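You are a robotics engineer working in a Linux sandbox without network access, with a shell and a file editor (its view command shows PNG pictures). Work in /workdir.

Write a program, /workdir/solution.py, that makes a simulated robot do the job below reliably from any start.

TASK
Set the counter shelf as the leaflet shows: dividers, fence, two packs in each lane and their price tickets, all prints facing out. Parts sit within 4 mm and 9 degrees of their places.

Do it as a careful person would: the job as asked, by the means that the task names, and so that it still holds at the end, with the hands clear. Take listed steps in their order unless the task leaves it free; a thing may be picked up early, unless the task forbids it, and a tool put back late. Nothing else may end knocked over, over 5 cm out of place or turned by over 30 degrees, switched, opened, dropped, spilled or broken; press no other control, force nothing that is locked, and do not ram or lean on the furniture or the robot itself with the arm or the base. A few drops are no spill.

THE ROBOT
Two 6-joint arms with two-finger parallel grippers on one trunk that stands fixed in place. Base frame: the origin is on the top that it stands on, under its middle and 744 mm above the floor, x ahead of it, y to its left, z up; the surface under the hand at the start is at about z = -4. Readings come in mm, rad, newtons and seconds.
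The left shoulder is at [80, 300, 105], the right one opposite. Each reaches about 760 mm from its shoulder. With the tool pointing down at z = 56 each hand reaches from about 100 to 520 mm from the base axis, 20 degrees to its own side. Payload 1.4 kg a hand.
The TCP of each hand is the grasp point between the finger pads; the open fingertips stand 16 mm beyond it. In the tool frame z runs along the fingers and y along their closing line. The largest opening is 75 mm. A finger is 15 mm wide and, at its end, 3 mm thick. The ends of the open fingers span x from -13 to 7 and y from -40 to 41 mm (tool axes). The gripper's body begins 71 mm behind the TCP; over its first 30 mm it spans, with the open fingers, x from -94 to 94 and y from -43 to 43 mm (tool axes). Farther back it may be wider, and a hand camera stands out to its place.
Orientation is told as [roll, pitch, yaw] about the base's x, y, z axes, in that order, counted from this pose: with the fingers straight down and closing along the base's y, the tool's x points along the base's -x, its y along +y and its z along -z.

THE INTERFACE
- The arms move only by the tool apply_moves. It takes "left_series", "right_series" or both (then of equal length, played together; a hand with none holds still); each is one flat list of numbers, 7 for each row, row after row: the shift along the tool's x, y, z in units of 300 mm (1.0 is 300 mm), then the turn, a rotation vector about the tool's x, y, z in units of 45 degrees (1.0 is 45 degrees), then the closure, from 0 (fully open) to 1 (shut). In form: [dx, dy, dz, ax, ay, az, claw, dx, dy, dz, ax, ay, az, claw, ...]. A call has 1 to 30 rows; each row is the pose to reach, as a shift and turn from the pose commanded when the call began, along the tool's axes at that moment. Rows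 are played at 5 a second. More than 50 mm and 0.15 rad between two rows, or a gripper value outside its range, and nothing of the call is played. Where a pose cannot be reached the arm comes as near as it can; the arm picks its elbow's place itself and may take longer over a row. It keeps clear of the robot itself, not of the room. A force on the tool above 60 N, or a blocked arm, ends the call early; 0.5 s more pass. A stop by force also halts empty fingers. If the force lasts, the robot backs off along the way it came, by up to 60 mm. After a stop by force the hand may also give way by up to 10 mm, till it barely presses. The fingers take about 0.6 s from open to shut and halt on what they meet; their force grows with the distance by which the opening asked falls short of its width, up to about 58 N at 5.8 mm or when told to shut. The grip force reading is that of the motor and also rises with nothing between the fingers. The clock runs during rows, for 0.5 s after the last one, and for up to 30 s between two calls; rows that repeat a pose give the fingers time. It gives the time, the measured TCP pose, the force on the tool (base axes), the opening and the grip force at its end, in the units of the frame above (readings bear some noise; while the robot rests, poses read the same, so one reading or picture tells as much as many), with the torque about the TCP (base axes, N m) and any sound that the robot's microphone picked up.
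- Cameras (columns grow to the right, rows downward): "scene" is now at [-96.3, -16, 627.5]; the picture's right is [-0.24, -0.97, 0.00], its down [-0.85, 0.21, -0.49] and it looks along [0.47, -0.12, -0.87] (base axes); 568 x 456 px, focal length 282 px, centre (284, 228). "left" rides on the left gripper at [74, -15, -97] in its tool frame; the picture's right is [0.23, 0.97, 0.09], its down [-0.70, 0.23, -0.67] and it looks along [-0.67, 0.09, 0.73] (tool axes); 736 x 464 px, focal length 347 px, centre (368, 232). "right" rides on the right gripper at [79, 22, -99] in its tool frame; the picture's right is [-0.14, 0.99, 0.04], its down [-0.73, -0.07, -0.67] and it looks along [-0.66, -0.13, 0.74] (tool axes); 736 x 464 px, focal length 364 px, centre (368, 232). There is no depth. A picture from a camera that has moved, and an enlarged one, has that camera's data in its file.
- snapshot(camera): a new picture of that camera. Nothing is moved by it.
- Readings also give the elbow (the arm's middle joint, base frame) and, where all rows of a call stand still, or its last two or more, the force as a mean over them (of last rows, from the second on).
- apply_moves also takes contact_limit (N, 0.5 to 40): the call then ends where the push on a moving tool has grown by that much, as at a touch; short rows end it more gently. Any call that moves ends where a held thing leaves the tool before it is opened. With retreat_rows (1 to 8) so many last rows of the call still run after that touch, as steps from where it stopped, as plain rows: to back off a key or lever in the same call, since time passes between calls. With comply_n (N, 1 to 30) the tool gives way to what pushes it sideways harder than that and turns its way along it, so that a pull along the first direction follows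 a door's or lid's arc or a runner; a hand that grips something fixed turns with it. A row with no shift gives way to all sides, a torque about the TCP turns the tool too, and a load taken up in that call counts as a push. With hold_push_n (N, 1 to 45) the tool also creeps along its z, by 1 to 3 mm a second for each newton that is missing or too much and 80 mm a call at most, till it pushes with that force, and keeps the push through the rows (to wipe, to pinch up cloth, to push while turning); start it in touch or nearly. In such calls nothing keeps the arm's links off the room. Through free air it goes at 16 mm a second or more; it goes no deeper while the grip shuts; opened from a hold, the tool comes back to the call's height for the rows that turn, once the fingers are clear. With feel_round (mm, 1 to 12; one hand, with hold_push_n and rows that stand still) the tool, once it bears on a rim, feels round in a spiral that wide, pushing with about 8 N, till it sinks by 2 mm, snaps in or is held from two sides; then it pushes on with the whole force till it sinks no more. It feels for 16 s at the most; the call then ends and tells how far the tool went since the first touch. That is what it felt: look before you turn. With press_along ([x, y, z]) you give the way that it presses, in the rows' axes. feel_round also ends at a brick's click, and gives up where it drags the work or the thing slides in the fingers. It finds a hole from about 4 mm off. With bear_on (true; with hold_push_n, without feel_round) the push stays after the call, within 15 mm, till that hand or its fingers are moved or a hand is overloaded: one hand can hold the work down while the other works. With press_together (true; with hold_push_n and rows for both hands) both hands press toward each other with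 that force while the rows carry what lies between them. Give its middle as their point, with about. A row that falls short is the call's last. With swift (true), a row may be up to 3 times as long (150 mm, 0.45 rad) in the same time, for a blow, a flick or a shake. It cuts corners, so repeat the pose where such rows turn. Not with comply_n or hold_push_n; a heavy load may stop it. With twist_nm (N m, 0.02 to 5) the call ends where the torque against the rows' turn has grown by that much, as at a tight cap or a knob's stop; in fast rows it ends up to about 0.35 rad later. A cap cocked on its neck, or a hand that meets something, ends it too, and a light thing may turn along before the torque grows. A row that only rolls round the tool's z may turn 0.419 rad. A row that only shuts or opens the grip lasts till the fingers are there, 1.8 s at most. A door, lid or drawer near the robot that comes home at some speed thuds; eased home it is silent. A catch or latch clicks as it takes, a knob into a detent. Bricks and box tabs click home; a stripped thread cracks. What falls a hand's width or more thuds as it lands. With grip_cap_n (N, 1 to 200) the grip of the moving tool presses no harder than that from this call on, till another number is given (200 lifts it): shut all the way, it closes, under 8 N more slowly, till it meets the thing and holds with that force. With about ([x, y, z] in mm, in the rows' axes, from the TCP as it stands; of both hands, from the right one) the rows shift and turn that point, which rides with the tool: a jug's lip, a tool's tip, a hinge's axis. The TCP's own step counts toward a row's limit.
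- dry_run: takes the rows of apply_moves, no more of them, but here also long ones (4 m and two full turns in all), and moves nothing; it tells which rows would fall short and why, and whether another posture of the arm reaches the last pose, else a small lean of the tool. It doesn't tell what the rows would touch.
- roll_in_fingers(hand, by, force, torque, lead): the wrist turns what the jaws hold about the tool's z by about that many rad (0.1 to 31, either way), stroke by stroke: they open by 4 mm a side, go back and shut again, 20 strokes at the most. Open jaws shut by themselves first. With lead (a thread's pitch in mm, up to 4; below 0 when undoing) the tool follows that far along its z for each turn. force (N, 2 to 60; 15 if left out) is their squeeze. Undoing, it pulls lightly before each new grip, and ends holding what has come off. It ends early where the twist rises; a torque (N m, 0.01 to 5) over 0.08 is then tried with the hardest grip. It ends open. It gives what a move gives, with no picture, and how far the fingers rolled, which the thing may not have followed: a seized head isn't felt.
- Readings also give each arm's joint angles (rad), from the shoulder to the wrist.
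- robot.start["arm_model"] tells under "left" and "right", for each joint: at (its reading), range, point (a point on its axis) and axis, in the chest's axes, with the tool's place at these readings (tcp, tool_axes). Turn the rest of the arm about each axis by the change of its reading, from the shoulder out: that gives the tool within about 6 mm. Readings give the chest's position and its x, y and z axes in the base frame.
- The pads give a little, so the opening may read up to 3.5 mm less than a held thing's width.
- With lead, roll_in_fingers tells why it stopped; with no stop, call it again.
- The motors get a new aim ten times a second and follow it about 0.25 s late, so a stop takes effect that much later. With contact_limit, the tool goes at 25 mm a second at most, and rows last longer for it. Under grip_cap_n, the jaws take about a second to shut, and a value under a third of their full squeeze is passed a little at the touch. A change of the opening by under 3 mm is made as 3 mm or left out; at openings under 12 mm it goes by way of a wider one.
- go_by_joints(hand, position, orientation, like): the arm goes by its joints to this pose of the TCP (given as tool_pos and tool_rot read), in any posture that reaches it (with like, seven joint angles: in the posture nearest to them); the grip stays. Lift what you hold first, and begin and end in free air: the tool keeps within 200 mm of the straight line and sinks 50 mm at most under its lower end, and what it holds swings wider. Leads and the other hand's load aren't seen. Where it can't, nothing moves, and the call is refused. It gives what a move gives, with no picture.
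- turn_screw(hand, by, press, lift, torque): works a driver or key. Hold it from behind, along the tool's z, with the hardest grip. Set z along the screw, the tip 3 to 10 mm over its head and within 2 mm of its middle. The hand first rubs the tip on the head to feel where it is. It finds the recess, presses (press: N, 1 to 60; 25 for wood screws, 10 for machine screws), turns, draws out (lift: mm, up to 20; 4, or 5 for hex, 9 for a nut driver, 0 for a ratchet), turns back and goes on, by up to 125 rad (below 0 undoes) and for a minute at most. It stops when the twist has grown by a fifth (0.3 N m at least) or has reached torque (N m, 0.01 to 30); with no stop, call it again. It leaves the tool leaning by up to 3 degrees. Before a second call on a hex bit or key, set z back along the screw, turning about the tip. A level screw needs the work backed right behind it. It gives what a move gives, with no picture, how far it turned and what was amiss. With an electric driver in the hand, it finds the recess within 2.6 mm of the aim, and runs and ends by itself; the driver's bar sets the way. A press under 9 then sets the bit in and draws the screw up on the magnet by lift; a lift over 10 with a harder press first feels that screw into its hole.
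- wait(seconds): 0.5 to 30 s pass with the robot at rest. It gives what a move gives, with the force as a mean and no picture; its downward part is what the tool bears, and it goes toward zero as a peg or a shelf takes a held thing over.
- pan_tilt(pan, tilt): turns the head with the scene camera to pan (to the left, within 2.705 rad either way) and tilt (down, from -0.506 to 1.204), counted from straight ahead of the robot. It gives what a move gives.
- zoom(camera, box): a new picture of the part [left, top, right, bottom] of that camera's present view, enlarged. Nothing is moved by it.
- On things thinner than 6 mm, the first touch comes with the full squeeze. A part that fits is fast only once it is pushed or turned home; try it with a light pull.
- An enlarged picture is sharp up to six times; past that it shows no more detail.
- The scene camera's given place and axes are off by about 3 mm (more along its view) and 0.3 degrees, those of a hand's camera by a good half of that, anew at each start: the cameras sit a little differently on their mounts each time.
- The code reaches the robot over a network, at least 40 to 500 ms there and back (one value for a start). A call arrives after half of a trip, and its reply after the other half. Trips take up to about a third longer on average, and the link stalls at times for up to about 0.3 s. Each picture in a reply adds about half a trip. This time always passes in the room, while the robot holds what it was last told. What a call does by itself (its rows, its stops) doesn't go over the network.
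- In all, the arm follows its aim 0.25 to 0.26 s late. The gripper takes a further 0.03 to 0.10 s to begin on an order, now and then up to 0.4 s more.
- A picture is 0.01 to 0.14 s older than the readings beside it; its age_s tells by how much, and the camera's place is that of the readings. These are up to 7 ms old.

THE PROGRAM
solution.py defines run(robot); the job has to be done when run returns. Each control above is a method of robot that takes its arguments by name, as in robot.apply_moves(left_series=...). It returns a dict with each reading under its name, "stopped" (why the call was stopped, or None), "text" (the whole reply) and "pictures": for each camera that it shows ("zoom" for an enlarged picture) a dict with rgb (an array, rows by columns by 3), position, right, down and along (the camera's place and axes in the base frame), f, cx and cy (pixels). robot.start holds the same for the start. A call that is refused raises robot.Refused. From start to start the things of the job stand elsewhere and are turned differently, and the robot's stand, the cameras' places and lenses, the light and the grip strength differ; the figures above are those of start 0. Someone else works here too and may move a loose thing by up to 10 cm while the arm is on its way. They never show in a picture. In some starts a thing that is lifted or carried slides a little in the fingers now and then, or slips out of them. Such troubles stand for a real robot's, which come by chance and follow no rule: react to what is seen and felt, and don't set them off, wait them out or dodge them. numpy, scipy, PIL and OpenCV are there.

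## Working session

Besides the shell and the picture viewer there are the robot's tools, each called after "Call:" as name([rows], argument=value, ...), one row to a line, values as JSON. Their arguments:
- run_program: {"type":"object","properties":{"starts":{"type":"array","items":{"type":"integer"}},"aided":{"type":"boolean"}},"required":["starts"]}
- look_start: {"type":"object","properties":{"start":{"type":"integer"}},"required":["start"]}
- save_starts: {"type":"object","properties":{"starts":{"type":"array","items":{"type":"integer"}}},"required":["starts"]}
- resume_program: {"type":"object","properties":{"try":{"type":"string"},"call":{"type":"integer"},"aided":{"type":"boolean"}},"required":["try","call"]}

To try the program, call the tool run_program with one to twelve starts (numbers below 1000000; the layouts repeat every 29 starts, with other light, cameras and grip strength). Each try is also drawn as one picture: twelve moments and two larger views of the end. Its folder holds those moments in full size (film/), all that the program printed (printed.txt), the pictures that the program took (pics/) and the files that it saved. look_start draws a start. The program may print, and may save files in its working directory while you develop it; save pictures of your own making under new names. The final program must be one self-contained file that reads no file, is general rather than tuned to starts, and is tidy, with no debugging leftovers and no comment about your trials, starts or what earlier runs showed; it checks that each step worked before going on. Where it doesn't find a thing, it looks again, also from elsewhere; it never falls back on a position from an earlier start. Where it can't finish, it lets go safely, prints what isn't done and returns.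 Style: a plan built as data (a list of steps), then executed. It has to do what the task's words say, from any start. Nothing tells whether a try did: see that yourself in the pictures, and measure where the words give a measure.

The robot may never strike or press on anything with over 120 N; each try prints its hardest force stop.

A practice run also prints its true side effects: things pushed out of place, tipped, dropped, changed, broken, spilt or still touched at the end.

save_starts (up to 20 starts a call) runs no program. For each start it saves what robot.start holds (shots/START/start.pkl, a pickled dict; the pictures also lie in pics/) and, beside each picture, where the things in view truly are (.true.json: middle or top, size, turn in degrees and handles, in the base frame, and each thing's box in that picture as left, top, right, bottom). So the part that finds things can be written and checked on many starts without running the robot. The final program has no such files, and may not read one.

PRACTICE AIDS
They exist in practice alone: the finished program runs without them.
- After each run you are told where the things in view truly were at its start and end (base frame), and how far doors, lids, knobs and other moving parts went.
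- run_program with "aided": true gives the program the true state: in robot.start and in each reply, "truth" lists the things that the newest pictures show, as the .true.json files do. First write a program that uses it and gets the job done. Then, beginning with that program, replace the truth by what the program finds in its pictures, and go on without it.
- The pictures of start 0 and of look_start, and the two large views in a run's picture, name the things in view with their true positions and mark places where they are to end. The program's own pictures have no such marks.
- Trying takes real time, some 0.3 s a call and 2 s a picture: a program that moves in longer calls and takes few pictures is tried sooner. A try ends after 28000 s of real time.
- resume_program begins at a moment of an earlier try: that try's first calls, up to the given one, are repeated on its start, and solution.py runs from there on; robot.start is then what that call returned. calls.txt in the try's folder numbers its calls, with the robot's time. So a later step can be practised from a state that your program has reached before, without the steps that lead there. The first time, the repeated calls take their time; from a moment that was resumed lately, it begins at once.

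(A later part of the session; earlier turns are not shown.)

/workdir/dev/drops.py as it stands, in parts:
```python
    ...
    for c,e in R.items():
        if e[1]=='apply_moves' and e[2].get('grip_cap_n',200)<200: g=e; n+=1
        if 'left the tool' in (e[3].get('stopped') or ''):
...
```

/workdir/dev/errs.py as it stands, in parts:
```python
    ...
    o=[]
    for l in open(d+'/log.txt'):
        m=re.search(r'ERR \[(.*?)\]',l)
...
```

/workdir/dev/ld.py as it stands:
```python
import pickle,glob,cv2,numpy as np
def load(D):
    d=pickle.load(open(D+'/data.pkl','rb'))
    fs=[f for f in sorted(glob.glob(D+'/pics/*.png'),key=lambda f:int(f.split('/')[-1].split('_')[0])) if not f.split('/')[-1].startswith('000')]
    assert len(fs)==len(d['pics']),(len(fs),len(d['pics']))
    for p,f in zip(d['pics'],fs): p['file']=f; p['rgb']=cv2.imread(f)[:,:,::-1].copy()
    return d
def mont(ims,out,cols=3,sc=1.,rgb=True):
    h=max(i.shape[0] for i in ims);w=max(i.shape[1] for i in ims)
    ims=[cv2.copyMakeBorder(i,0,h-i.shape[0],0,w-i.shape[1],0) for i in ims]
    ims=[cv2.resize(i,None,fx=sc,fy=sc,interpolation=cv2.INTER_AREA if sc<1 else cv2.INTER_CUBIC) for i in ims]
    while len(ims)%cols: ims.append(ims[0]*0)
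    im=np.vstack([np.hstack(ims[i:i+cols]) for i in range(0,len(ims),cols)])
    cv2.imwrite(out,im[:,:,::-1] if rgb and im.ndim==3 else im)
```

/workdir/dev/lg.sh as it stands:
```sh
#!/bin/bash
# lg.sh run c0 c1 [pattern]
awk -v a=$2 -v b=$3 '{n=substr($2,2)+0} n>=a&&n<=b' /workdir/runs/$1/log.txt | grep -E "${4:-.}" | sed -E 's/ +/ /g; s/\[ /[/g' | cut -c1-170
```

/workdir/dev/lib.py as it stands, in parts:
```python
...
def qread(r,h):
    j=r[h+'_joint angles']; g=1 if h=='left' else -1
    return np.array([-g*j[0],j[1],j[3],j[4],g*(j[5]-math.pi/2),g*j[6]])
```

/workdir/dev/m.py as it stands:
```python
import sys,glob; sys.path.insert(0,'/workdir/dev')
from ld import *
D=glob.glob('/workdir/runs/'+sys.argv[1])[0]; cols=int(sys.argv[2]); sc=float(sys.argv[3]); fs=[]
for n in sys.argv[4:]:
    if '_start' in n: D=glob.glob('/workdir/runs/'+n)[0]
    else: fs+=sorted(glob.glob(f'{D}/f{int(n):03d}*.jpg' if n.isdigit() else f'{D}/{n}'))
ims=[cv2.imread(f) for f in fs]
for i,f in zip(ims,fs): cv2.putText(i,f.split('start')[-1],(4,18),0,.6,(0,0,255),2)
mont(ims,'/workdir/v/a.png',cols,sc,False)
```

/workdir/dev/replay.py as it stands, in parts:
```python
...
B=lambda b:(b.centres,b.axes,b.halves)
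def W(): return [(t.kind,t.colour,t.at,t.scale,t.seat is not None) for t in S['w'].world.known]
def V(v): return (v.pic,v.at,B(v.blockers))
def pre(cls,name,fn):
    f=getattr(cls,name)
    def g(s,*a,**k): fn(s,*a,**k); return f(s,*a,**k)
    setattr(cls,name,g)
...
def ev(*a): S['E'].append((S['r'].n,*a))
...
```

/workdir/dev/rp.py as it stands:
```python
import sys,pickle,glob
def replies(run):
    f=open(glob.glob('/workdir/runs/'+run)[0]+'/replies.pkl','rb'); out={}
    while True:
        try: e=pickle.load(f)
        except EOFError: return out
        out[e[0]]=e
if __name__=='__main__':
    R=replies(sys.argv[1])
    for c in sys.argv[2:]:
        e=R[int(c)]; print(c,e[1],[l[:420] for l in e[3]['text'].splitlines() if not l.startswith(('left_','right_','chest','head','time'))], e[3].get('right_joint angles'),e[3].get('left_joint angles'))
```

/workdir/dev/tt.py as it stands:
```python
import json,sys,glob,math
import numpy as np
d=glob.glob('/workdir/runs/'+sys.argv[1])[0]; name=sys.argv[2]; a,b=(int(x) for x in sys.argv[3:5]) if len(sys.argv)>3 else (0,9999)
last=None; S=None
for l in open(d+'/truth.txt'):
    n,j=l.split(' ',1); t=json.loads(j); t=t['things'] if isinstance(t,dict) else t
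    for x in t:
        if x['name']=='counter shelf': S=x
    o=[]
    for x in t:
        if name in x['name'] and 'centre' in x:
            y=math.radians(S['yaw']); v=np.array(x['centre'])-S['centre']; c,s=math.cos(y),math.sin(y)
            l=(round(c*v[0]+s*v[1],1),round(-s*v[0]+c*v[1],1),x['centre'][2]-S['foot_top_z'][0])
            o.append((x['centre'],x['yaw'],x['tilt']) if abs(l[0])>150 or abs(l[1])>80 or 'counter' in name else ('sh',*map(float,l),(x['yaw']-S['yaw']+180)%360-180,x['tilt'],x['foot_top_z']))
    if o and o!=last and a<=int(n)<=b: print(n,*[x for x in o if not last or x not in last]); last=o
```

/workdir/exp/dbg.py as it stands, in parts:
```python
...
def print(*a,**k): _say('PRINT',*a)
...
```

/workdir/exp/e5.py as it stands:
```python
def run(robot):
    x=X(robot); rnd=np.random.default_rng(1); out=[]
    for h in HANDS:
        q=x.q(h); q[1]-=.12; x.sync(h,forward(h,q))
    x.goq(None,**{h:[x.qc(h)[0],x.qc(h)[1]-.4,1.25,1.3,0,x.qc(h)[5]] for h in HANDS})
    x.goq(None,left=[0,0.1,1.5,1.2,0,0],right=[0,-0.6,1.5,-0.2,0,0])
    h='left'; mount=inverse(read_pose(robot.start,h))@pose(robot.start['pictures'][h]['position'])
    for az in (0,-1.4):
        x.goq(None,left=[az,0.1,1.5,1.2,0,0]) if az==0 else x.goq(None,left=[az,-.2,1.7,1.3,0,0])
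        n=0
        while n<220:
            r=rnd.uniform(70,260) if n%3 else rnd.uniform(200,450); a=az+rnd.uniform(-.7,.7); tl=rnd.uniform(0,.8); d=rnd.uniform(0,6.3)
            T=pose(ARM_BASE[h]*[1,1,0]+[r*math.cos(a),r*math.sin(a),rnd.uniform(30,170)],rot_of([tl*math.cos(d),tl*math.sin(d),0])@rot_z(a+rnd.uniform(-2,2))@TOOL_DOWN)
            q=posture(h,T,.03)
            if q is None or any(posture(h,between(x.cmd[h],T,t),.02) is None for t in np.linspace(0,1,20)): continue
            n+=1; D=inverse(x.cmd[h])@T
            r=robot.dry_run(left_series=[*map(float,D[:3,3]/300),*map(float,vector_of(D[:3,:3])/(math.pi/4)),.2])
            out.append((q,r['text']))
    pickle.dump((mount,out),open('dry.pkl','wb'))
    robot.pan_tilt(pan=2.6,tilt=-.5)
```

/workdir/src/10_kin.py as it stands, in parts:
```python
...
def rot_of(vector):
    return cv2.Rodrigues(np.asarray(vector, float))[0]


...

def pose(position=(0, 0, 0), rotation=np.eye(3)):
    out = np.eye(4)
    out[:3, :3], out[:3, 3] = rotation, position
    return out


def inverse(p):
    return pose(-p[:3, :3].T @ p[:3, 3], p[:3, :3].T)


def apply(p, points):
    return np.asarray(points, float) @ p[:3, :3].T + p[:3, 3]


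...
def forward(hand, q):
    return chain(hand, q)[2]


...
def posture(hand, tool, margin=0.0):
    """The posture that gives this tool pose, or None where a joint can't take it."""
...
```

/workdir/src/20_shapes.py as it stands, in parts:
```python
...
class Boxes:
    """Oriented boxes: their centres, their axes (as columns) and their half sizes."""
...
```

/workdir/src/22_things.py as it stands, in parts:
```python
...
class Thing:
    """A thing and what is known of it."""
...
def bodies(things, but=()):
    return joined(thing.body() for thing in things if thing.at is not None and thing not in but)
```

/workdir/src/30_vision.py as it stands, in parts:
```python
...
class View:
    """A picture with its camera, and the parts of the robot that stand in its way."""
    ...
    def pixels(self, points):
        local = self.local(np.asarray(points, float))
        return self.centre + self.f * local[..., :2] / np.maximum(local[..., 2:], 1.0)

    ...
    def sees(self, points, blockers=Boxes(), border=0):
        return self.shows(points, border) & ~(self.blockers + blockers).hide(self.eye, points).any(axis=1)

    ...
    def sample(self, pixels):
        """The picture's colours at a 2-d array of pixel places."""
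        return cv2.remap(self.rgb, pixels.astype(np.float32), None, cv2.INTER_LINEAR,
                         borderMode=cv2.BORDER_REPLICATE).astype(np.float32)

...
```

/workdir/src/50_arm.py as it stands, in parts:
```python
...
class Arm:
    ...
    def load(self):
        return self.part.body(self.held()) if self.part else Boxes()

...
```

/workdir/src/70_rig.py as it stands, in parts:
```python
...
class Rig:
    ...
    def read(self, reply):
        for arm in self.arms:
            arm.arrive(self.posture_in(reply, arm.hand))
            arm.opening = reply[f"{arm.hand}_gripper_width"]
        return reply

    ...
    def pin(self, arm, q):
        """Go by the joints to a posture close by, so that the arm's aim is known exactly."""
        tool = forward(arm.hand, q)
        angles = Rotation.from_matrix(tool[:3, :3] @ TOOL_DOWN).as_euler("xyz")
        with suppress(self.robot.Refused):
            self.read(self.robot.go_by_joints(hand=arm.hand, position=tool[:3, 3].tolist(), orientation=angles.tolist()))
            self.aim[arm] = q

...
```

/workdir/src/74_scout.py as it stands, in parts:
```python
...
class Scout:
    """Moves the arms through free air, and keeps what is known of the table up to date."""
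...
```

```bash
cd /workdir && cat > dev/aim.py <<'EOF'
from lib import *
from rp import replies
R=replies(sys.argv[1]); a,b=map(int,sys.argv[2:4]); T={}
for c,(_,n,k,r,_) in R.items():
    if n=='go_by_joints':
        h=k['hand']; T[h]=pose(k['position'],Rotation.from_euler('xyz',k['orientation']).as_matrix()@TOOL_DOWN)
    elif n=='apply_moves':
        h='left' if 'left_series' in k else 'right'; row=np.array(k[h+'_series'][-7:]); T[h]=T[h]@pose(row[:3]*300,rot_of(row[3:6]*math.pi/4))
    else: continue
    q=qread(r,h)
    if r['stopped']: T[h]=forward(h,q)
    if a<=c<=b:
        p=posture(h,T[h],-.3)
        print(c,n[:5],h[0],len(k.get(h+'_series',[]))//7,q,'dq',None if p is None else ((q-p)*1000).round().astype(int),'F',r[h+'_force'],[l[:200] for l in r['text'].splitlines() if not l.startswith(('left_','right_','chest','head','time'))])
EOF
python dev/aim.py 032_start42 540 562; echo; python dev/aim.py 032_start46 420 434; echo;  python dev/aim.py 032_start53 646 680
```

```text
550 apply l 24 [ 0.01 -0.6   1.52 -0.19 -0.02  0.  ] dq [ 14   2  19   8 -21   3] F [0.2, -2.9, -4.6] ["left joints allow a turn about the tool's z of: [1.745, -1.745]"]
551 apply r 27 [ 0.78  0.81  0.72  1.45 -0.15  1.37] dq [ -5 -32  45 -48  10  -5] F [-5.8, -7.3, -3.8] ["right joints allow a turn about the tool's z of: [0.175, -0.524]"]
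553 apply r 3 [ 0.78  0.81  0.72  1.45 -0.15  1.37] dq [ -5 -32  45 -48  10  -7] F [-4.9, -5.4, -2.0] ["right joints allow a turn about the tool's z of: [0.175, -0.524]"]
555 apply r 14 [ 0.78  0.87  0.67  1.45 -0.15  1.38] dq [ -2  10 -27 -31   3  -2] F [-0.7, -0.6, -0.2] ["right joints allow a turn about the tool's z of: [0.175, -0.524]"]
556 apply r 24 [ 0.78  0.84  0.57  1.45 -0.16  1.38] dq [ -3  11 -15 -55   3   0] F [-6.6, -6.6, -4.8] ["right joints allow a turn about the tool's z of: [0.0, -0.524]"]
557 apply r 19 [ 0.01 -0.44  1.48  1.22 -0.02  0.01] dq [ 13  14 -15  16 -17   6] F [-0.4, 2.0, -0.3] ["right joints allow a turn about the tool's z of: [2.269, -2.269]"]
558 go_by r 0 [ 0.01 -0.44  1.49  1.22 -0.01  0.01] dq [  5  12 -15  15 -14   5] F [1.6, 1.1, 3.1] []

422 apply r 11 [-0.22 -0.34  1.91  1.   -0.35 -0.86] dq [ 2  9 11 -9 10 11] F [0.0, -0.5, -2.2] ["right joints allow a turn about the tool's z of: [1.222, -3.142]"]
424 apply r 11 [-0.69  0.77  0.76  1.46 -0.47 -1.58] dq [  4  -8  -2 -19  12  10] F [-7.2, 4.8, -3.9] ["right joints allow a turn about the tool's z of: [0.349, -0.175]"]
426 apply r 3 [-0.68  0.77  0.76  1.45 -0.47 -1.58] dq [  6  -8  -4 -26  14  10] F [0.5, 0.4, 0.3] ["right joints allow a turn about the tool's z of: [0.349, 0.0]"]
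428 apply r 15 [-0.69  0.83  0.71  1.46 -0.48 -1.59] dq [  2  -3  -2 -67  -2   4] F [-5.3, 4.0, -4.1] ["right joints allow a turn about the tool's z of: [0.349, 0.0]"]
429 apply r 24 [-0.69  0.8   0.61  1.45 -0.49 -1.59] dq [ -1   2   3 -69   1   3] F [-7.7, 5.7, -6.4] ["right joints allow a turn about the tool's z of: [0.349, 0.0]"]
430 apply r 19 [-0.01 -0.44  1.49  1.21  0.   -0.  ] dq [-8 11 -8 13  2 -3] F [1.1, 0.5, 4.1] ["right joints allow a turn about the tool's z of: [2.269, -2.094]"]
431 go_by r 0 [-0.01 -0.44  1.49  1.21 -0.   -0.  ] dq [-5  8 -8 10  0 -3] F [0.7, -0.5, 0.9] []

647 apply r 12 [0.6  0.89 0.56 1.32 0.59 1.16] dq [ -6 -25  29 -17 -11  15] F [0.9, 0.1, 0.7] ["right joints allow a turn about the tool's z of: [0.175, -0.873]"]
649 apply r 3 [0.6  0.89 0.56 1.32 0.59 1.16] dq [ -6 -25  29 -17 -10  13] F [-3.7, -1.4, -1.5] ["right joints allow a turn about the tool's z of: [0.175, -0.873]"]
651 apply r 14 [0.6  0.91 0.62 1.29 0.61 1.17] dq [-2 -5 20 -8  2 -1] F [-5.1, -3.2, -2.2] ["right joints allow a turn about the tool's z of: [0.175, -0.873]"]
654 apply r 11 [0.6  0.92 0.59 1.3  0.6  1.18] dq [-1 -8 14 -4 -1  1] F [7.1, 4.1, 2.4] ["right joints allow a turn about the tool's z of: [0.175, -0.873]"]
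656 apply r 17 [0.6  0.96 0.53 1.28 0.61 1.2 ] dq [ -2 -35  -2 -51   4  10] F [-7.2, -4.9, -0.4] ["right joints allow a turn about the tool's z of: [0.175, -0.698]"]
657 apply r 24 [0.59 0.94 0.41 1.35 0.62 1.21] dq [ -2  25 -52  33   2   6] F [5.7, 3.1, 1.4] ["right joints allow a turn about the tool's z of: [0.0, -0.698]"]
658 apply r 17 [ 0.01 -0.45  1.49  1.21  0.01  0.01] dq [ 4  4 -5 13 16  7] F [2.0, -1.4, 5.6] ["right joints allow a turn about the tool's z of: [2.269, -2.269]"]
659 go_by r 0 [ 0.   -0.45  1.5   1.21  0.01  0.01] dq [ 2  3 -4 10 12  5] F [0.9, 1.0, 0.0] []
662 apply r 14 [ 0.74  0.17  1.28  0.99 -0.03  0.99] dq [ -2 -11  14  11   5 -13] F [-3.3, -3.3, -3.6] ["right joints allow a turn about the tool's z of: [3.142, -1.047]"]
664 apply r 28 [ 0.56  0.97  0.48  1.43  0.37 -1.85] dq [  2   3 -21 -21   3   6] F [-8.0, -4.7, -4.0] ["right joints allow a turn about the tool's z of: [0.175, 0.0]"]
666 apply r 3 [ 0.56  0.97  0.48  1.43  0.37 -1.85] dq [  2   3 -22 -24   3   6] F [-4.5, -3.0, -1.4] ["right joints allow a turn about the tool's z of: [0.175, 0.0]"]
668 apply r 15 [ 0.55  0.98  0.54  1.38  0.39 -1.7 ] dq [ 2 -2  4  1  0 -1] F [-1.8, -0.2, -0.8] ["right joints allow a turn about the tool's z of: [0.349, -0.175]"]
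670 apply r 17 [ 0.55  1.08  0.49  1.41  0.38 -1.68] dq [  1  16 -14  14   0   1] F [5.5, 3.4, 1.4] ["right joints allow a turn about the tool's z of: [0.349, 0.0]"]
672 apply r 12 [ 0.55  1.09  0.42  1.43  0.39 -1.68] dq [ 1 -6 -8 -8  2  1] F [-4.1, -1.6, -1.1] ["right joints allow a turn about the tool's z of: [0.349, 0.0]"]
674 apply r 13 [ 0.55  1.01  0.63  1.31  0.39 -1.67] dq [  3   1  18 -10   3   0] F [-4.8, -2.6, -2.5] ["right joints allow a turn about the tool's z of: [0.349, -0.175]"]
676 apply r 3 [ 0.54  1.01  0.61  1.32  0.38 -1.67] dq [ 1  0  2  1 -1  2] F [-4.3, -2.2, 0.6] ["right joints allow a turn about the tool's z of: [0.349, -0.175]"]
677 apply r 15 [ 0.54  1.1   0.34  1.43  0.38 -1.67] dq None F [-1.4, -0.8, -2.5] ["right joints allow a turn about the tool's z of: [0.349, 0.0]"]
678 apply r 24 [ 0.53  0.94  0.48  1.35  0.39 -1.67] dq [ -1   4  -8  17 -14  -3] F [5.4, 3.8, 0.7] ["right joints allow a turn about the tool's z of: [0.349, 0.0]"]
679 apply r 16 [-0.01 -0.44  1.5   1.23  0.02 -0.  ] dq [ 2  7  3 35 12 -4] F [2.2, -0.5, 4.5] ["right joints allow a turn about the tool's z of: [2.269, -2.094]"]
680 go_by r 0 [-0.   -0.44  1.5   1.23  0.01 -0.  ] dq [-3  7 -1 25 12 -2] F [1.8, -1.1, 1.4] []
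```

```bash
cd /workdir && cat > dev/aim2.py <<'EOF'
from lib import *
from rp import replies
rows=[]
for i,d in enumerate(sorted(glob.glob('runs/03[12]*'))):
    R=replies(d.split('/')[-1]); T={}; mx={'left':0,'right':0}; ma=dict(mx)
    for c,(_,n,k,r,_) in R.items():
        if n=='go_by_joints':
            h=k['hand']; T[h]=pose(k['position'],Rotation.from_euler('xyz',k['orientation']).as_matrix()@TOOL_DOWN); continue
        elif n=='apply_moves':
            h='left' if 'left_series' in k else 'right'; S=np.reshape(k[h+'_series'],(-1,7)); row=S[-1]; T[h]=T[h]@pose(row[:3]*300,rot_of(row[3:6]*math.pi/4))
        else: continue
        q=qread(r,h)
        if r['stopped']: break
        p=posture(h,T[h],-.3)
        if p is not None: mx[h]=max(mx[h],q[3]); ma[h]=max(ma[h],p[3])
        if p is not None and len(S)>=10 and np.dot(S[-1,:3]-S[-2,:3],S[-2,:3]-S[-3,:3])<0: rows.append(np.r_[i,p,q-p,(forward(h,q)-T[h])[:3,3]])
    print(d[-9:],*[f'{mx[h]:.3f}/{ma[h]:.3f}' for h in mx],[l.split('[')[1].split()[3] for l in open(d+'/log.txt') if l.split()[2] in HANDS])
A=np.array(rows)
for j,edges in ((2,(.3,.45,.5,.55,.6,.7,.8,1,1.5,2,3)),(3,(1,1.3,1.4,1.43,1.46,1.49,1.6))):
    for a,b in zip(edges,edges[1:]):
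        m=(A[:,1+j]>a)&(A[:,1+j]<=b); e=np.linalg.norm(A[m,13:15],axis=1)
        if m.any(): print(j,a,b,m.sum(),'xy',np.percentile(e,[50,90,100]).round(1),'z',np.percentile(abs(A[m,15]),[50,90,100]).round(1))
EOF
python dev/aim2.py
```

```text
31_start0 1.478/1.501 1.520/1.570 ['58.4', '21.7']
1_start14 0.000/0.000 1.478/1.485 ['0.', '2.2']
31_start4 1.534/1.533 1.508/1.522 ['17.7', '59.']
31_start7 1.529/1.536 1.513/1.517 ['-25.2', '-31.9']
2_start29 1.477/1.496 1.511/1.523 ['48.7', '24.2']
2_start30 1.522/1.517 1.510/1.518 ['1.2', '18.6']
2_start35 1.367/1.375 1.506/1.516 ['63.3', '-4.1']
2_start37 1.480/1.477 1.442/1.455 ['46.1', '-30.6']
2_start40 1.475/1.479 1.492/1.503 ['-2.8', '58.']
2_start41 1.426/1.441 1.503/1.509 ['-31.9', '41.9']
2_start42 1.367/1.362 1.456/1.521 ['50.', '68.3']
2_start44 1.517/1.519 1.492/1.492 ['-25.', '15.1']
2_start46 1.440/1.449 1.491/1.535 ['13.7', '55.5']
2_start47 1.438/1.449 1.433/1.436 ['24.4', '26.9']
2_start48 1.435/1.435 1.388/1.397 ['18.7', '24.6']
2_start53 1.515/1.522 1.468/1.509 ['-35.3', '73.8']
2 0.3 0.45 6 xy [1.5 2.4 2.7] z [3.2 5.9 6.1]
2 0.45 0.5 13 xy [1.7 2.6 2.8] z [ 4.1 10.3 13.5]
2 0.5 0.55 24 xy [ 1.2  2.6 12.5] z [ 3.2  7.8 22.3]
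2 0.55 0.6 35 xy [ 1.4  2.7 14.7] z [ 3.2  7.7 10.2]
2 0.6 0.7 40 xy [ 1.6  3.6 16.8] z [ 4.4  8.2 18.7]
2 0.7 0.8 64 xy [ 1.8  4.9 16.4] z [ 3.   8.1 12.9]
2 0.8 1 219 xy [1.2 2.6 5.3] z [ 2.8  6.4 15.3]
2 1 1.5 716 xy [ 1.3  2.8 10.4] z [ 2.4  6.3 14.6]
2 1.5 2 1069 xy [1.2 2.6 7.9] z [1.7 4.5 9.6]
2 2 3 809 xy [1.2 2.6 7.2] z [ 1.1  3.3 29.1]
3 1 1.3 1341 xy [ 1.2  2.3 10.4] z [ 1.6  5.5 14.6]
3 1.3 1.4 327 xy [ 1.1  2.4 12.5] z [ 2.   5.8 22.3]
3 1.4 1.43 79 xy [1.1 2.  4. ] z [ 2.5  6.3 16.5]
3 1.43 1.46 73 xy [1.  2.3 4.6] z [ 2.3  5.8 29.1]
3 1.46 1.49 84 xy [ 1.7  4.6 11.5] z [ 2.6  6.1 15.3]
3 1.49 1.6 34 xy [ 1.2 14.  16.8] z [ 2.9  5.6 17.8]
```

```bash
cd /workdir && dev/lg.sh 032_start53 646 657 'refit|locate' ; python dev/tt.py 032_start53 chalk 640 690;  python dev/tt.py 032_start53 counter | tail -4; echo;  dev/lg.sh 032_start53 440 580 'MOVE|PRINT|hold|refit|STEP' | cut -c1-150 | awk 'NR<12||NR>26'
```

```text
 1117 c646 locate r True s0.70/1310 [-0.8 1.4 -0.8 0. 0.1 0.3]
 1117 c646 refit blue pack True #164 s0.47/210 [0.3 -0.3 -0.1 0. 0. 0.4] front 0.1 False ERR [-4.2 -0.3 -1.3] t0
 1124 c650 locate r True s0.46/273 [3. 0. 0.8 0.3 -0.2 -0.3]
 1124 c650 refit blue pack True #166 s0.47/112 [0.4 0.7 0.5 -0. 0. 1.5] front 0.6 False ERR [-4.9 -0.1 -0.7] t0
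 1128 c652 locate r True s0.49/249 [0.8 -0.4 0.1 0. -0.1 -0.2]
 1128 c652 refit blue pack False #167 s0.40/122 [-0.1 0. 0.1 0. -0. 0.5] front 0.6 False ERR [-4.9 -0.1 -0.7] t0
 1128 c653 refit blue pack True #168 s0.49/176 [0.3 -0.5 0.1 0. -0. 0.3] front 0.6 False ERR [-4.4 0.2 -0.6] t0
 1131 c655 locate r True s0.49/258 [1.1 0.1 0.2 0. -0.1 -0.1]
 1131 c655 refit blue pack True #169 s0.40/120 [0.2 0.2 0.2 0. -0. 0.7] front 0.6 False ERR [-4.6 0.4 -0.5] t0
640 ([463.0, 51.0, 42.0], 117.0, 0) ('sh', 37.4, 46.2, 62.0, 0.0, 0, [13.0, 104.0])
656 ([471.0, 55.0, 45.0], 118.0, 10)
657 ([464.0, 51.0, 42.0], 118.0, 0)
672 ([464.0, 51.0, 42.0], 117.0, 0)
676 ([463.0, 51.0, 42.0], 117.0, 0)
677 ([476.0, 57.0, 68.0], 118.0, 5)
678 ([480.0, 56.0, 113.0], 117.0, 10)
679 ([336.0, -301.0, 304.0], -176.0, 67)
680 ([336.0, -301.0, 303.0], -175.0, 67)
682 ([326.0, -517.0, 69.0], -150.0, 7)
685 ([322.0, -520.0, 54.0], -150.0, 5)
688 ([320.0, -519.0, 55.0], -150.0, 5)
1 ([326.0, -68.0, 64.0], -96.0, 0)

 660 c443 MOVE red pack ('right', 'shelf', 1.2, [145.0, -431.0], [340.0, 44.0], 'z', [0.0, 0.17, -0.98], 'y', [-1.0, -0.0, -0.0])
 670 c447 refit red pack True #121 s0.76/155 [0.1 0.7 -0.2 0. 0. 0.2] front 1.3 False ERR [2.3 3. -1.3] t0
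 674 c449 refit red pack True #122 s0.79/155 [0.3 0.2 -0. 0. 0. 0. ] front 2.8 False ERR [2.1 3.3 -1.3] t0
 678 c451 refit red pack True #123 s0.77/155 [-0.1 -0.3 0.1 0. 0. -0.1] front 4.6 False ERR [2.4 3.2 -1.3] t0
 692 c458 hold pack [-0.1 0. -0.4 -0. 0. -0. ] foot [-3.8 -10.5 70.4 1. 2.8 0.2] ERR [0.4 -0.1 -0.1] t3 F [0.3, 0.5, 0.0]
 697 c461 hold pack [-0. 0. -0.4 -0. 0.1 -0. ] foot [-11.9 5.7 52.4 0.8 1.9 0.1] ERR [0.4 0.1 -1.2] t2 F [-5.0, -6.6, -5.1]
 700 c464 hold pack [0.9 -0.1 5.5 0. -1.2 -0.1] foot [-1.7 3.8 57.8 2.5 1.9 -0. ] ERR [0.2 0.9 0.2] t4 F [3.7, 4.2, 1.7]
 704 c467 hold pack [0.7 -0.1 5.4 -0. -1.4 -0.1] foot [-1.8 3.4 61.9 2. 2.9 -0.1] ERR [-0.2 0.7 -0.7] t4 F [-1.4, -1.6, -1.4]
 708 c470 hold pack [0.8 -0.1 5.6 -0. -1.4 -0.1] foot [-0.8 2.3 57.8 1.7 2.3 -0. ] ERR [-0.6 -0.2 -0.8] t3 F [-2.6, -2.8, -2.6]
 733 c479 hold pack [0.9 -0.1 5.6 -0. -1.4 -0.1] foot [-1.8 2.3 55.4 1.5 2.2 -0.1] ERR [0.3 0.1 -1.2] t3 F [-0.5, 0.2, -0.8]
 737 c482 hold pack [0.9 -0.1 5.7 -0. -1.4 -0.1] foot [-2.8 1.6 56.8 1.6 2.4 -0.1] ERR [0.4 0.4 -0.8] t3 F [0.6, 0.2, 0.0]
 916 c560 hold pack [2.7 -0.1 7.4 0.2 2.2 -0.1] foot [5.4 -5.3 50.1 -0.5 0.3 -0.1] ERR [0.4 0.4 -0.5] t0 F [4.0, 5.7, 3.9]
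 920 c563 hold pack [2.7 -0.2 7.4 0.2 2.2 -0.1] foot [-10.1 7. 53.4 1.1 1.7 -0.1] ERR [0.2 -0. -1.2] t2 F [0.3, 1.1, 0.0]
 923 c566 hold pack [2.7 -0.2 7.3 0.2 2.2 -0.2] foot [-4.6 2.4 60.2 1.1 1.9 -0.1] ERR [-0.6 -0.2 -0.3] t2 F [-2.7, -5.6, -4.2]
 927 c569 hold pack [2.7 -0.2 7.2 0.2 2.1 -0.2] foot [-6.2 3.6 59.9 1.3 1.9 -0.1] ERR [-0. 0. -0.6] t2 F [2.2, 2.3, 1.5]
 953 c578 hold pack [2.5 -0.4 7.6 0.2 2.8 -0.3] foot [-7.3 3.9 56.8 0.6 1.7 0.1] ERR [-0.3 -0.1 -0.7] t2 F [-0.6, -1.1, -1.0]
```

```bash
cd /workdir && dev/lg.sh 032_start29 2380 2540 'MOVE|PRINT|refit|glide|open|survey' | cut -c1-150 | head -24; echo; dev/lg.sh 032_start48 560 3030 'PRINT|False$' | cut -d' ' -f3- | uniq -f1 | cut -c1-90 | tr '\n' '|'; echo;  dev/lg.sh 032_start48 170 200 'hold|part|shelf'| cut -c1-150
```

```text
 2456 c2381 refit orange ticket None #246 s0.00/0.0 [0. 0. 0. 0. 0. 0.] front 0.6 False ERR [0.9 -1.8 0.1] t0
 2456 c2381 refit yellow ticket True #247 s0.62/99 [2.7 -1.7 -0.5 0. 0. 0.1] front 0.5 False ERR [-3.8 -417.7 -0.2] t0
 2456 c2446 MOVE yellow ticket ('right', 'shelf', 0.4, [184.0, 102.0], [340.0, -108.0], 'z', [-0.17, -0.0, -0.98], 'y', [-0.0, -1.0, -0.0])
 2476 c2449 open 16.0 16.0 0.1
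 2476 c2450 refit yellow ticket True #249 s0.62/94 [0.8 7.4 -0.2 -0. 0. 0. ] front 1.7 False ERR [-4.1 -425.2 -0.4] t0
 2480 c2451 glide 6 off [0. -0.4 1.3] trim [-0. 0. 0.3]
 2480 c2452 refit yellow ticket False #250 s0.40/81 [0.5 1.1 0. 0. 0. 0.1] front 1.7 False ERR [-4.1 -425.2 -0.4] t0
 2480 c2453 refit yellow ticket True #251 s0.42/142 [0.6 1.1 -0. -0. 0. 0.1] front 1.7 False ERR [-4.6 -426.3 -0.5] t0
 2484 c2454 glide 6 off [0.5 0.2 0.7] trim [-0. 0.1 0.2]
 2484 c2455 refit yellow ticket False #252 s0.38/81 [0.4 -0.1 0.1 -0. -0. -0.2] front 1.7 False ERR [-4.6 -426.3 -0.5] t0
 2484 c2456 refit yellow ticket True #253 s0.43/135 [0.3 -0.2 -0. -0. 0. -0. ] front 1.7 False ERR [-4.9 -426.1 -0.5] t0
 2487 c2457 open 0 0.0 7.7
 2489 c2458 open 16.0 16.0 0.1
 2489 c2458 PRINT Setback: the fingers missed the yellow ticket.
 2494 c2459 glide 12 off [-0.5 -0.2 -1.9] trim [-0.2 0.1 0.1]
 2555 c2517 survey missing ['yellow pack']
 2559 c2519 refit orange ticket None #256 s0.00/0.0 [0. 0. 0. 0. 0. 0.] front 0.6 False 
 2559 c2519 refit yellow ticket None #257 s0.00/0.0 [0. 0. 0. 0. 0. 0.] front 0.7 False ERR [26.7 -241.3 0.2] t0
 2572 c2522 refit orange ticket None #258 s0.00/0.0 [0. 0. 0. 0. 0. 0.] front 0.6 False 
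 2572 c2522 refit yellow ticket False #259 s0.32/99 [-2.4 -0.9 -0.7 -0. -0. -0.2] front 0.7 False ERR [26.7 -241.3 0.2] t0
 2584 c2525 refit orange ticket True #260 s0.51/99 [0.7 -0.1 0.3 0. -0. 0.7] front 0.6 False 
 2584 c2525 refit yellow ticket True #261 s0.55/99 [-2.9 0.9 -1.3 0. -0. -0.1] front 0.7 False ERR [29.6 -242. -1.1] t0
 2584 c2526 MOVE yellow ticket ('right', 'shelf', 1.7, [139.0, -73.0], [340.0, -108.0], 'z', [0.0, 0.0, -1.0], 'y', [-0.0, -1.0, -0.0])
 2600 c2530 open 12.5 12.9 0.0

c561 PRINT Setback: no way is found to bring the divider to its place.|c571 STEP divider None False|c883 PRINT Setback: the orange pack is not where it was.|c1295 PRINT Setback: no blue pack is to be seen.|c1540 STEP pack blue False|c1622 PRINT Setback: the orange pack doesn't go into its place.|c1980 STEP pack orange False|c2076 PRINT Setback: no blue pack is to be seen.|c2328 STEP pack blue False|c2500 PRINT Setback: no blue pack is to be seen.|c2746 STEP pack blue False|c2789 PRINT Setback: no way is found to bring the yellow ticket to its place.|c2839 STEP ticket yellow False|c2910 PRINT Setback: no way is found to bring the yellow ticket to its place.|c2960 STEP ticket yellow False|c2975 PRINT Setback: no way is found to bring the yellow ticket to its place.|c3025 STEP ticket yellow False|c3030 PRINT Not done: divider (dividers), orange pack (back row), blue pack (front row), y|
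 152 c170 MOVE divider ('right', 'shelf', 1.4, [221.0, 82.0], [362.0, -227.0], 'z', [0.47, 0.0, -0.88], 'y', [0.0, 1.0, 0.0])
 182 c185 shelf r True #21 s0.81/474 [0.4 -0.4 -0.4 0. 0.1 -0. ]
 182 c185 part [True, True] [0.3 0.1 0.3 -0. 0. 0. ]
 182 c185 hold divider [0.6 0.1 -0.5 -0. 0.1 0. ] foot [-11.1 0.7 52.6 -0.2 -0.8 -0.5] ERR [-1.7 -1.5 3.6] t2 F [0.3, 1.7, 2.5]
 186 c188 shelf r True #22 s0.82/414 [-0.1 0. -0.2 -0. 0. 0. ]
 186 c188 part [True, True] [0.5 0.1 0.5 -0. 0. 0. ]
 186 c188 hold divider [0.8 0.1 -0.3 -0. 0.1 0. ] foot [-0.5 0.7 36.5 0.1 0.3 0.2] ERR [-0.8 -1.8 3.5] t1 F [1.1, 0.5, -1.4]
 203 c195 shelf r True #23 s0.73/393 [0. -0. -0.4 -0. 0. -0. ]
 203 c195 part [True, True] [0.5 0.1 0.6 -0. -0. 0. ]
 203 c195 hold divider [0.8 0.1 -0.2 -0. 0. 0. ] foot [-0.5 0.8 3.7 0.2 -0.4 0.2] ERR [-0.6 -1. 2.6] t1 F [-3.2, -0.5, 4.3]
 210 c199 shelf r True #24 s0.80/501 [0.2 0.5 0.2 0. -0. 0. ]
```

```bash
cd /workdir && dev/lg.sh 032_start29 0 1500 'search|survey' | head -16 | cut -c1-120; dev/lg.sh 032_start48 0 900 'search|survey' | cut -c1-100| head -30 | uniq -f2; ls runs/032_start29/pics | grep -E '^0[0-9][0-9]_(left|right).png' | tr '\n' ' '; python dev/m.py 032_start29 3 0.8 249 pics/0[4-9]?_right.png
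```

```text
 80 c63 search missing []
 80 c63 survey missing []
 1363 c1458 search missing ['yellow pack']
 1366 c1460 search missing ['yellow pack']
 1379 c1463 search missing ['yellow pack']
 1392 c1466 search missing ['yellow pack']
 1396 c1468 search missing ['yellow pack']
 1399 c1470 search missing ['yellow pack']
 1399 c1470 survey missing ['yellow pack']
 32 c27 survey missing []
 414 c494 search missing ['blue pack']
 449 c505 survey missing ['blue pack']
000_left.png 000_right.png 056_left.png 060_left.png 064_left.png 068_left.png 072_left.png 074_left.png 
```

View /workdir/v/a.png

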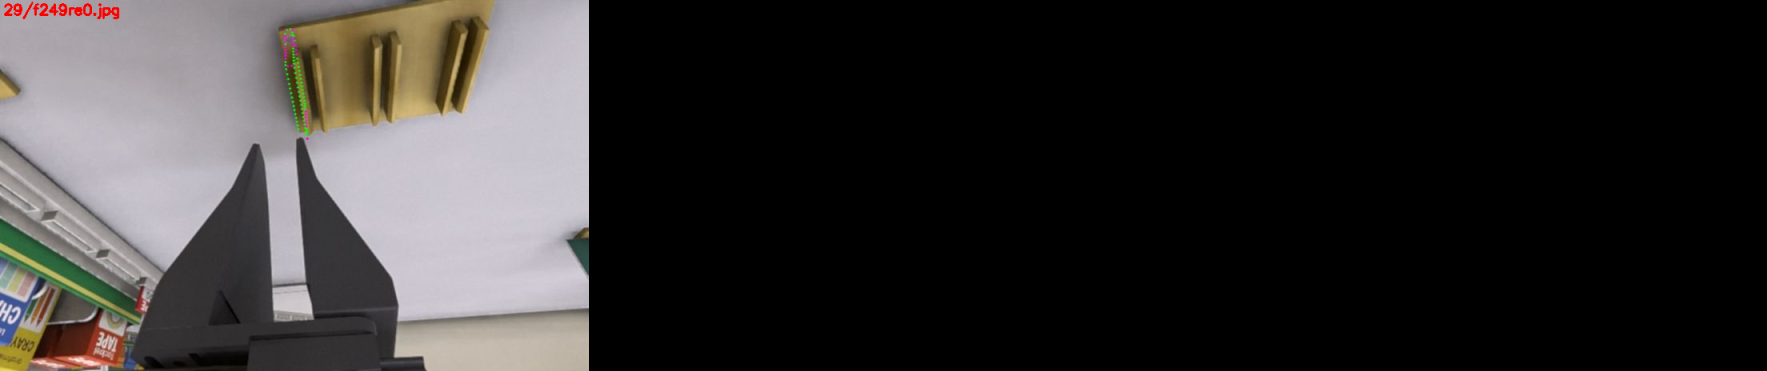

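```bash
cd /workdir && cat dev/replay.py | head -60; cat dev/ld.py; head -c 1500 runs/032_start30/truth.txt; ls runs/032_start30/pics | head -5; ls runs/032_start30/pics | wc -l; du -sh runs; df -h . | tail -1
```

```text
"""replay.py srcdir run... : replays a run through its own sources and stores the filter's events"""
import sys,glob,pickle,json,os,cv2,numpy as np
os.chdir('/workdir')
for f in sorted(glob.glob(sys.argv[1]+'/*.py')): exec(compile(open(f).read(),f,'exec'))
class Fake:
    class Refused(Exception): pass
    def __init__(s,run):
        s.R=[]; f=open(f'runs/{run}/replies.pkl','rb')
        try:
            while 1: s.R.append(pickle.load(f))
        except EOFError: pass
        s.F=sorted(glob.glob(f'runs/{run}/pics/*.png'),key=lambda f:int(f.split('/')[-1].split('_')[0]))[3:]; s.n=0
        p=f'runs/{run}/start.pkl'; s.start=pickle.load(open(p if os.path.exists(p) else f"shots/{run.split('start')[1]}/start.pkl",'rb'))
    def __getattr__(s,name):
        def g(**k):
            s.n,n,k0,r,P=s.R.pop(0); assert n==name,(s.n,n,name)
            for c,p in P.items():
                p['file']=s.F.pop(0); assert c in p['file'],(c,p['file']); p['rgb']=cv2.imread(p['file'])[:,:,::-1]
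            return {**r,'pictures':P}
        return g
B=lambda b:(b.centres,b.axes,b.halves)
def W(): return [(t.kind,t.colour,t.at,t.scale,t.seat is not None) for t in S['w'].world.known]
def V(v): return (v.pic,v.at,B(v.blockers))
def pre(cls,name,fn):
    f=getattr(cls,name)
    def g(s,*a,**k): fn(s,*a,**k); return f(s,*a,**k)
    setattr(cls,name,g)
S={}
def ev(*a): S['E'].append((S['r'].n,*a))
pre(View,'__init__',lambda s,p,*a,**k:setattr(s,'pic',{a:b for a,b in p.items() if a!='rgb'}))
pre(Worker,'__init__',lambda s,*a:S.update(w=s))
pre(Arm,'arrive',lambda s,q:ev('arrive',s.hand,q,s.opening))
pre(Arm,'forget',lambda s:ev('forget',s.hand,s.mount))
pre(Arm,'hold',lambda s,p,g=None:ev('hold',s.hand,p and (p.kind,p.colour,p.scale),g))
pre(Arm,'expect_slide',lambda s,z:ev('slide',s.hand,z))
pre(Arm,'locate',lambda s,v,sc,noise,*a:ev('locate',s.hand,V(v),W(),noise))
pre(Arm,'watch_part',lambda s,v,b,h:ev('part',s.hand,V(v),W(),h))
for name in sys.argv[2:]:
    S.update(E=[],r=Fake(name))
    try: run(S['r'])
    except AssertionError as e: print('diverged',e)
    pickle.dump(S['E'],open(f'runs/{name}/events.pkl','wb')); print(name,S['r'].n,len(S['E']))
import pickle,glob,cv2,numpy as np
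def load(D):
    d=pickle.load(open(D+'/data.pkl','rb'))
    fs=[f for f in sorted(glob.glob(D+'/pics/*.png'),key=lambda f:int(f.split('/')[-1].split('_')[0])) if not f.split('/')[-1].startswith('000')]
    assert len(fs)==len(d['pics']),(len(fs),len(d['pics']))
    for p,f in zip(d['pics'],fs): p['file']=f; p['rgb']=cv2.imread(f)[:,:,::-1].copy()
    return d
def mont(ims,out,cols=3,sc=1.,rgb=True):
    h=max(i.shape[0] for i in ims);w=max(i.shape[1] for i in ims)
    ims=[cv2.copyMakeBorder(i,0,h-i.shape[0],0,w-i.shape[1],0) for i in ims]
    ims=[cv2.resize(i,None,fx=sc,fy=sc,interpolation=cv2.INTER_AREA if sc<1 else cv2.INTER_CUBIC) for i in ims]
    while len(ims)%cols: ims.append(ims[0]*0)
    im=np.vstack([np.hstack(ims[i:i+cols]) for i in range(0,len(ims),cols)])
    cv2.imwrite(out,im[:,:,::-1] if rgb and im.ndim==3 else im)
1 [{"name": "counter shelf", "centre": [345.0, -63.0, 66.0], "size": [294.0, 142.0, 132.0], "yaw": 129.0, "tilt": 0, "foot_top_z": [0.0, 132.0]}, {"name": "shelf divider", "centre": [191.0, 231.0, 30.0], "size": [4.0, 86.0, 47.0], "yaw": -84.0, "tilt": 0, "foot_top_z": [6.0, 53.0]}, {"name": "shelf divider", "centre": [205.0, 202.0, 30.0], "size": [4.0, 86.0, 47.0], "yaw": -87.0, "tilt": 0, "foot_top_z": [6.0, 53.0]}, {"name": "shelf divider", "centre": [202.0, 162.0, 30.0], "size": [4.0, 86.0, 47.0], "yaw": -91.0, "tilt": 0, "foot_top_z": [6.0, 53.0]}, {"name": "front fence", "centre": [189.0, -67.0, 24.0], "size": [278.0, 4.0, 35.0], "yaw": -84.0, "tilt": 0, "foot_top_z": [6.0, 41.0]}, {"name": "tape pack", "centre": [243.0, -467.0, 40.0], "size": [54.0, 39.0, 80.0], "yaw": -40.0, "tilt": 0, "foot_top_z": [0.0, 80.0]}, {"name": "tape pack", "centre": [346.0, -390.0, 40.0], "size": [54.0, 39.0, 80.0], "yaw": 125.0, "tilt": 0, "foot_top_z":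 [0.0, 80.0]}, {"name": "red price ticket", "centre": [267.0, -279.0, 24.0], "size": [47.0, 4.0, 35.0], "yaw": 96.0, "tilt": 0, "foot_top_z": [6.0, 41.0]}, {"name": "crayon box", "centre": [260.0, 356.0, 48.0], "size": [54.0, 39.0, 97.0], "yaw": -76.0, "tilt": 0, "foot_top_z": [0.0, 97.0]}, {"name": "crayon box", "centre": [393.0, 164.0, 48.0], "size": [54.0, 39.0, 97.0], "yaw": -61.0, "tilt": 0, "foot_top_z": [0.0, 97.0]}, {"name": "yellow price ticket", "centre": [229.0, -277.0, 24.0], "size": [47.0, 4.0, 35.0], "yaw": -70.0, "tilt": 0, "000_left.json
000_left.png
000_right.json
000_right.png
000_scene.json
730
8.0G	runs
/dev/vda        252G   11G   71G  13% /
```

```bash
cd /workdir && python - <<'EOF'
s=open('dev/replay.py').read()
i=s.index("pre(Arm,'arrive'"); j=s.index("for name in sys.argv[2:]")
s=s[:i]+'''def V(v): return (v.pic,v.at,B(v.blockers),v.white)
_refit=Scout.refit
def refit(s,part,views,*a,**k):
    r=_refit(s,part,views,*a,**k); ev('refit',r,(part.kind,part.colour,part.at,part.scale,part.seat is not None,part.front),[V(v) for v in views],B(bodies(s.world.known,[part]))); return r
Scout.refit=refit
pre(World,'take_in_parts',lambda s,v:ev('take_in',V(v),W(),B(s.walls)))
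'''+s[j:]
open('dev/replay2.py','w').write(s)
EOF
export OMP_NUM_THREADS=1 OPENBLAS_NUM_THREADS=1; (timeout 560 python dev/replay2.py dev/old/src_032 032_start30 032_start35 032_start44 | grep -v Setback | cut -c1-100 &  timeout 560 python dev/replay2.py dev/old/src_032 032_start37 032_start40 032_start46 | grep -v Setback| cut -c1-100; wait)
```

```text
The shelf is set as the leaflet shows.
032_start30 2056 128
The shelf is set as the leaflet shows.
032_start35 1634 146
The shelf is set as the leaflet shows.
032_start44 2124 141
The shelf is set as the leaflet shows.
032_start37 1764 159
The shelf is set as the leaflet shows.
032_start40 1659 191
The shelf is set as the leaflet shows.
032_start46 1086 137
```

```bash
cd /workdir && cat > dev/t1.py <<'EOF'
from lib import *
def mkview(v):
    p=dict(v[0]); p['rgb']=cv2.imread(p['file'])[:,:,::-1]; w=View(p,v[1],Boxes(*v[2])); w.white=v[3]; w.file=p['file']; return w
def events(pat,kind):
    for f in sorted(glob.glob(f'runs/{pat}/events.pkl')):
        for e in pickle.load(open(f,'rb')):
            if e[1]==kind: yield f.split('/')[1],e
if __name__=='__main__':
    best={}
    for run,(c,_,r,P,VV,B) in events('032*','refit'):
        if not r or (P[1] and P[5]<1.5): continue
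        t=Thing(P[0],P[1],P[2],P[3])
        for v in VV:
            w=View({**v[0],'rgb':np.zeros((464,736,3)) if 'zoom' not in v[0]['file'] else np.zeros((456,568,3))},v[1],Boxes(*v[2]))
            for name,(n,u,d) in dict(front=((0,-1,0),(1,0,0),(0,0,-1)),back=((0,1,0),(-1,0,0),(0,0,-1)),side=((1,0,0),(0,1,0),(0,0,-1)),top=((0,0,1),(1,0,0),(0,-1,0))).items():
                if name in('side','top') and t.kind!='pack': continue
                n,u,d=map(np.array,(n,u,d)); C=apply(t.at,[(n+a*u+b*d)*t.half for a in(-.9,0,.9) for b in(-.9,-.3,.3,.9)])
                e=apply(inverse(t.at),w.eye)-n*t.half; res=w.f*(e@n)/(e@e)*w.sees(C,Boxes(*B)).mean()**6
                k=(t.kind,t.colour or '',name)
                if res>best.get(k,(0,))[0]: best[k]=(res,v,t,n,u,d)
    ims=[]
    for k in sorted(best,key=lambda k:(k[0]!='pack',k)):
        res,v,t,n,u,d=best[k]; w=mkview(v); W_,H_=int(abs(u@t.half)*5/t.scale),int(abs(d@t.half)*5/t.scale); W_=min(W_,160)
        g=n+np.linspace(-1,1,W_)[None,:,None]*u+np.linspace(-1,1,H_)[:,None,None]*d
        ims.append(w.sample(w.pixels(apply(t.at,g*t.half))).astype(np.uint8)); print(k,round(res,1),end=' ')
    mont(ims,'v/a.png',8)
EOF
python dev/t1.py >/dev/null
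```

```text
(no output)
```

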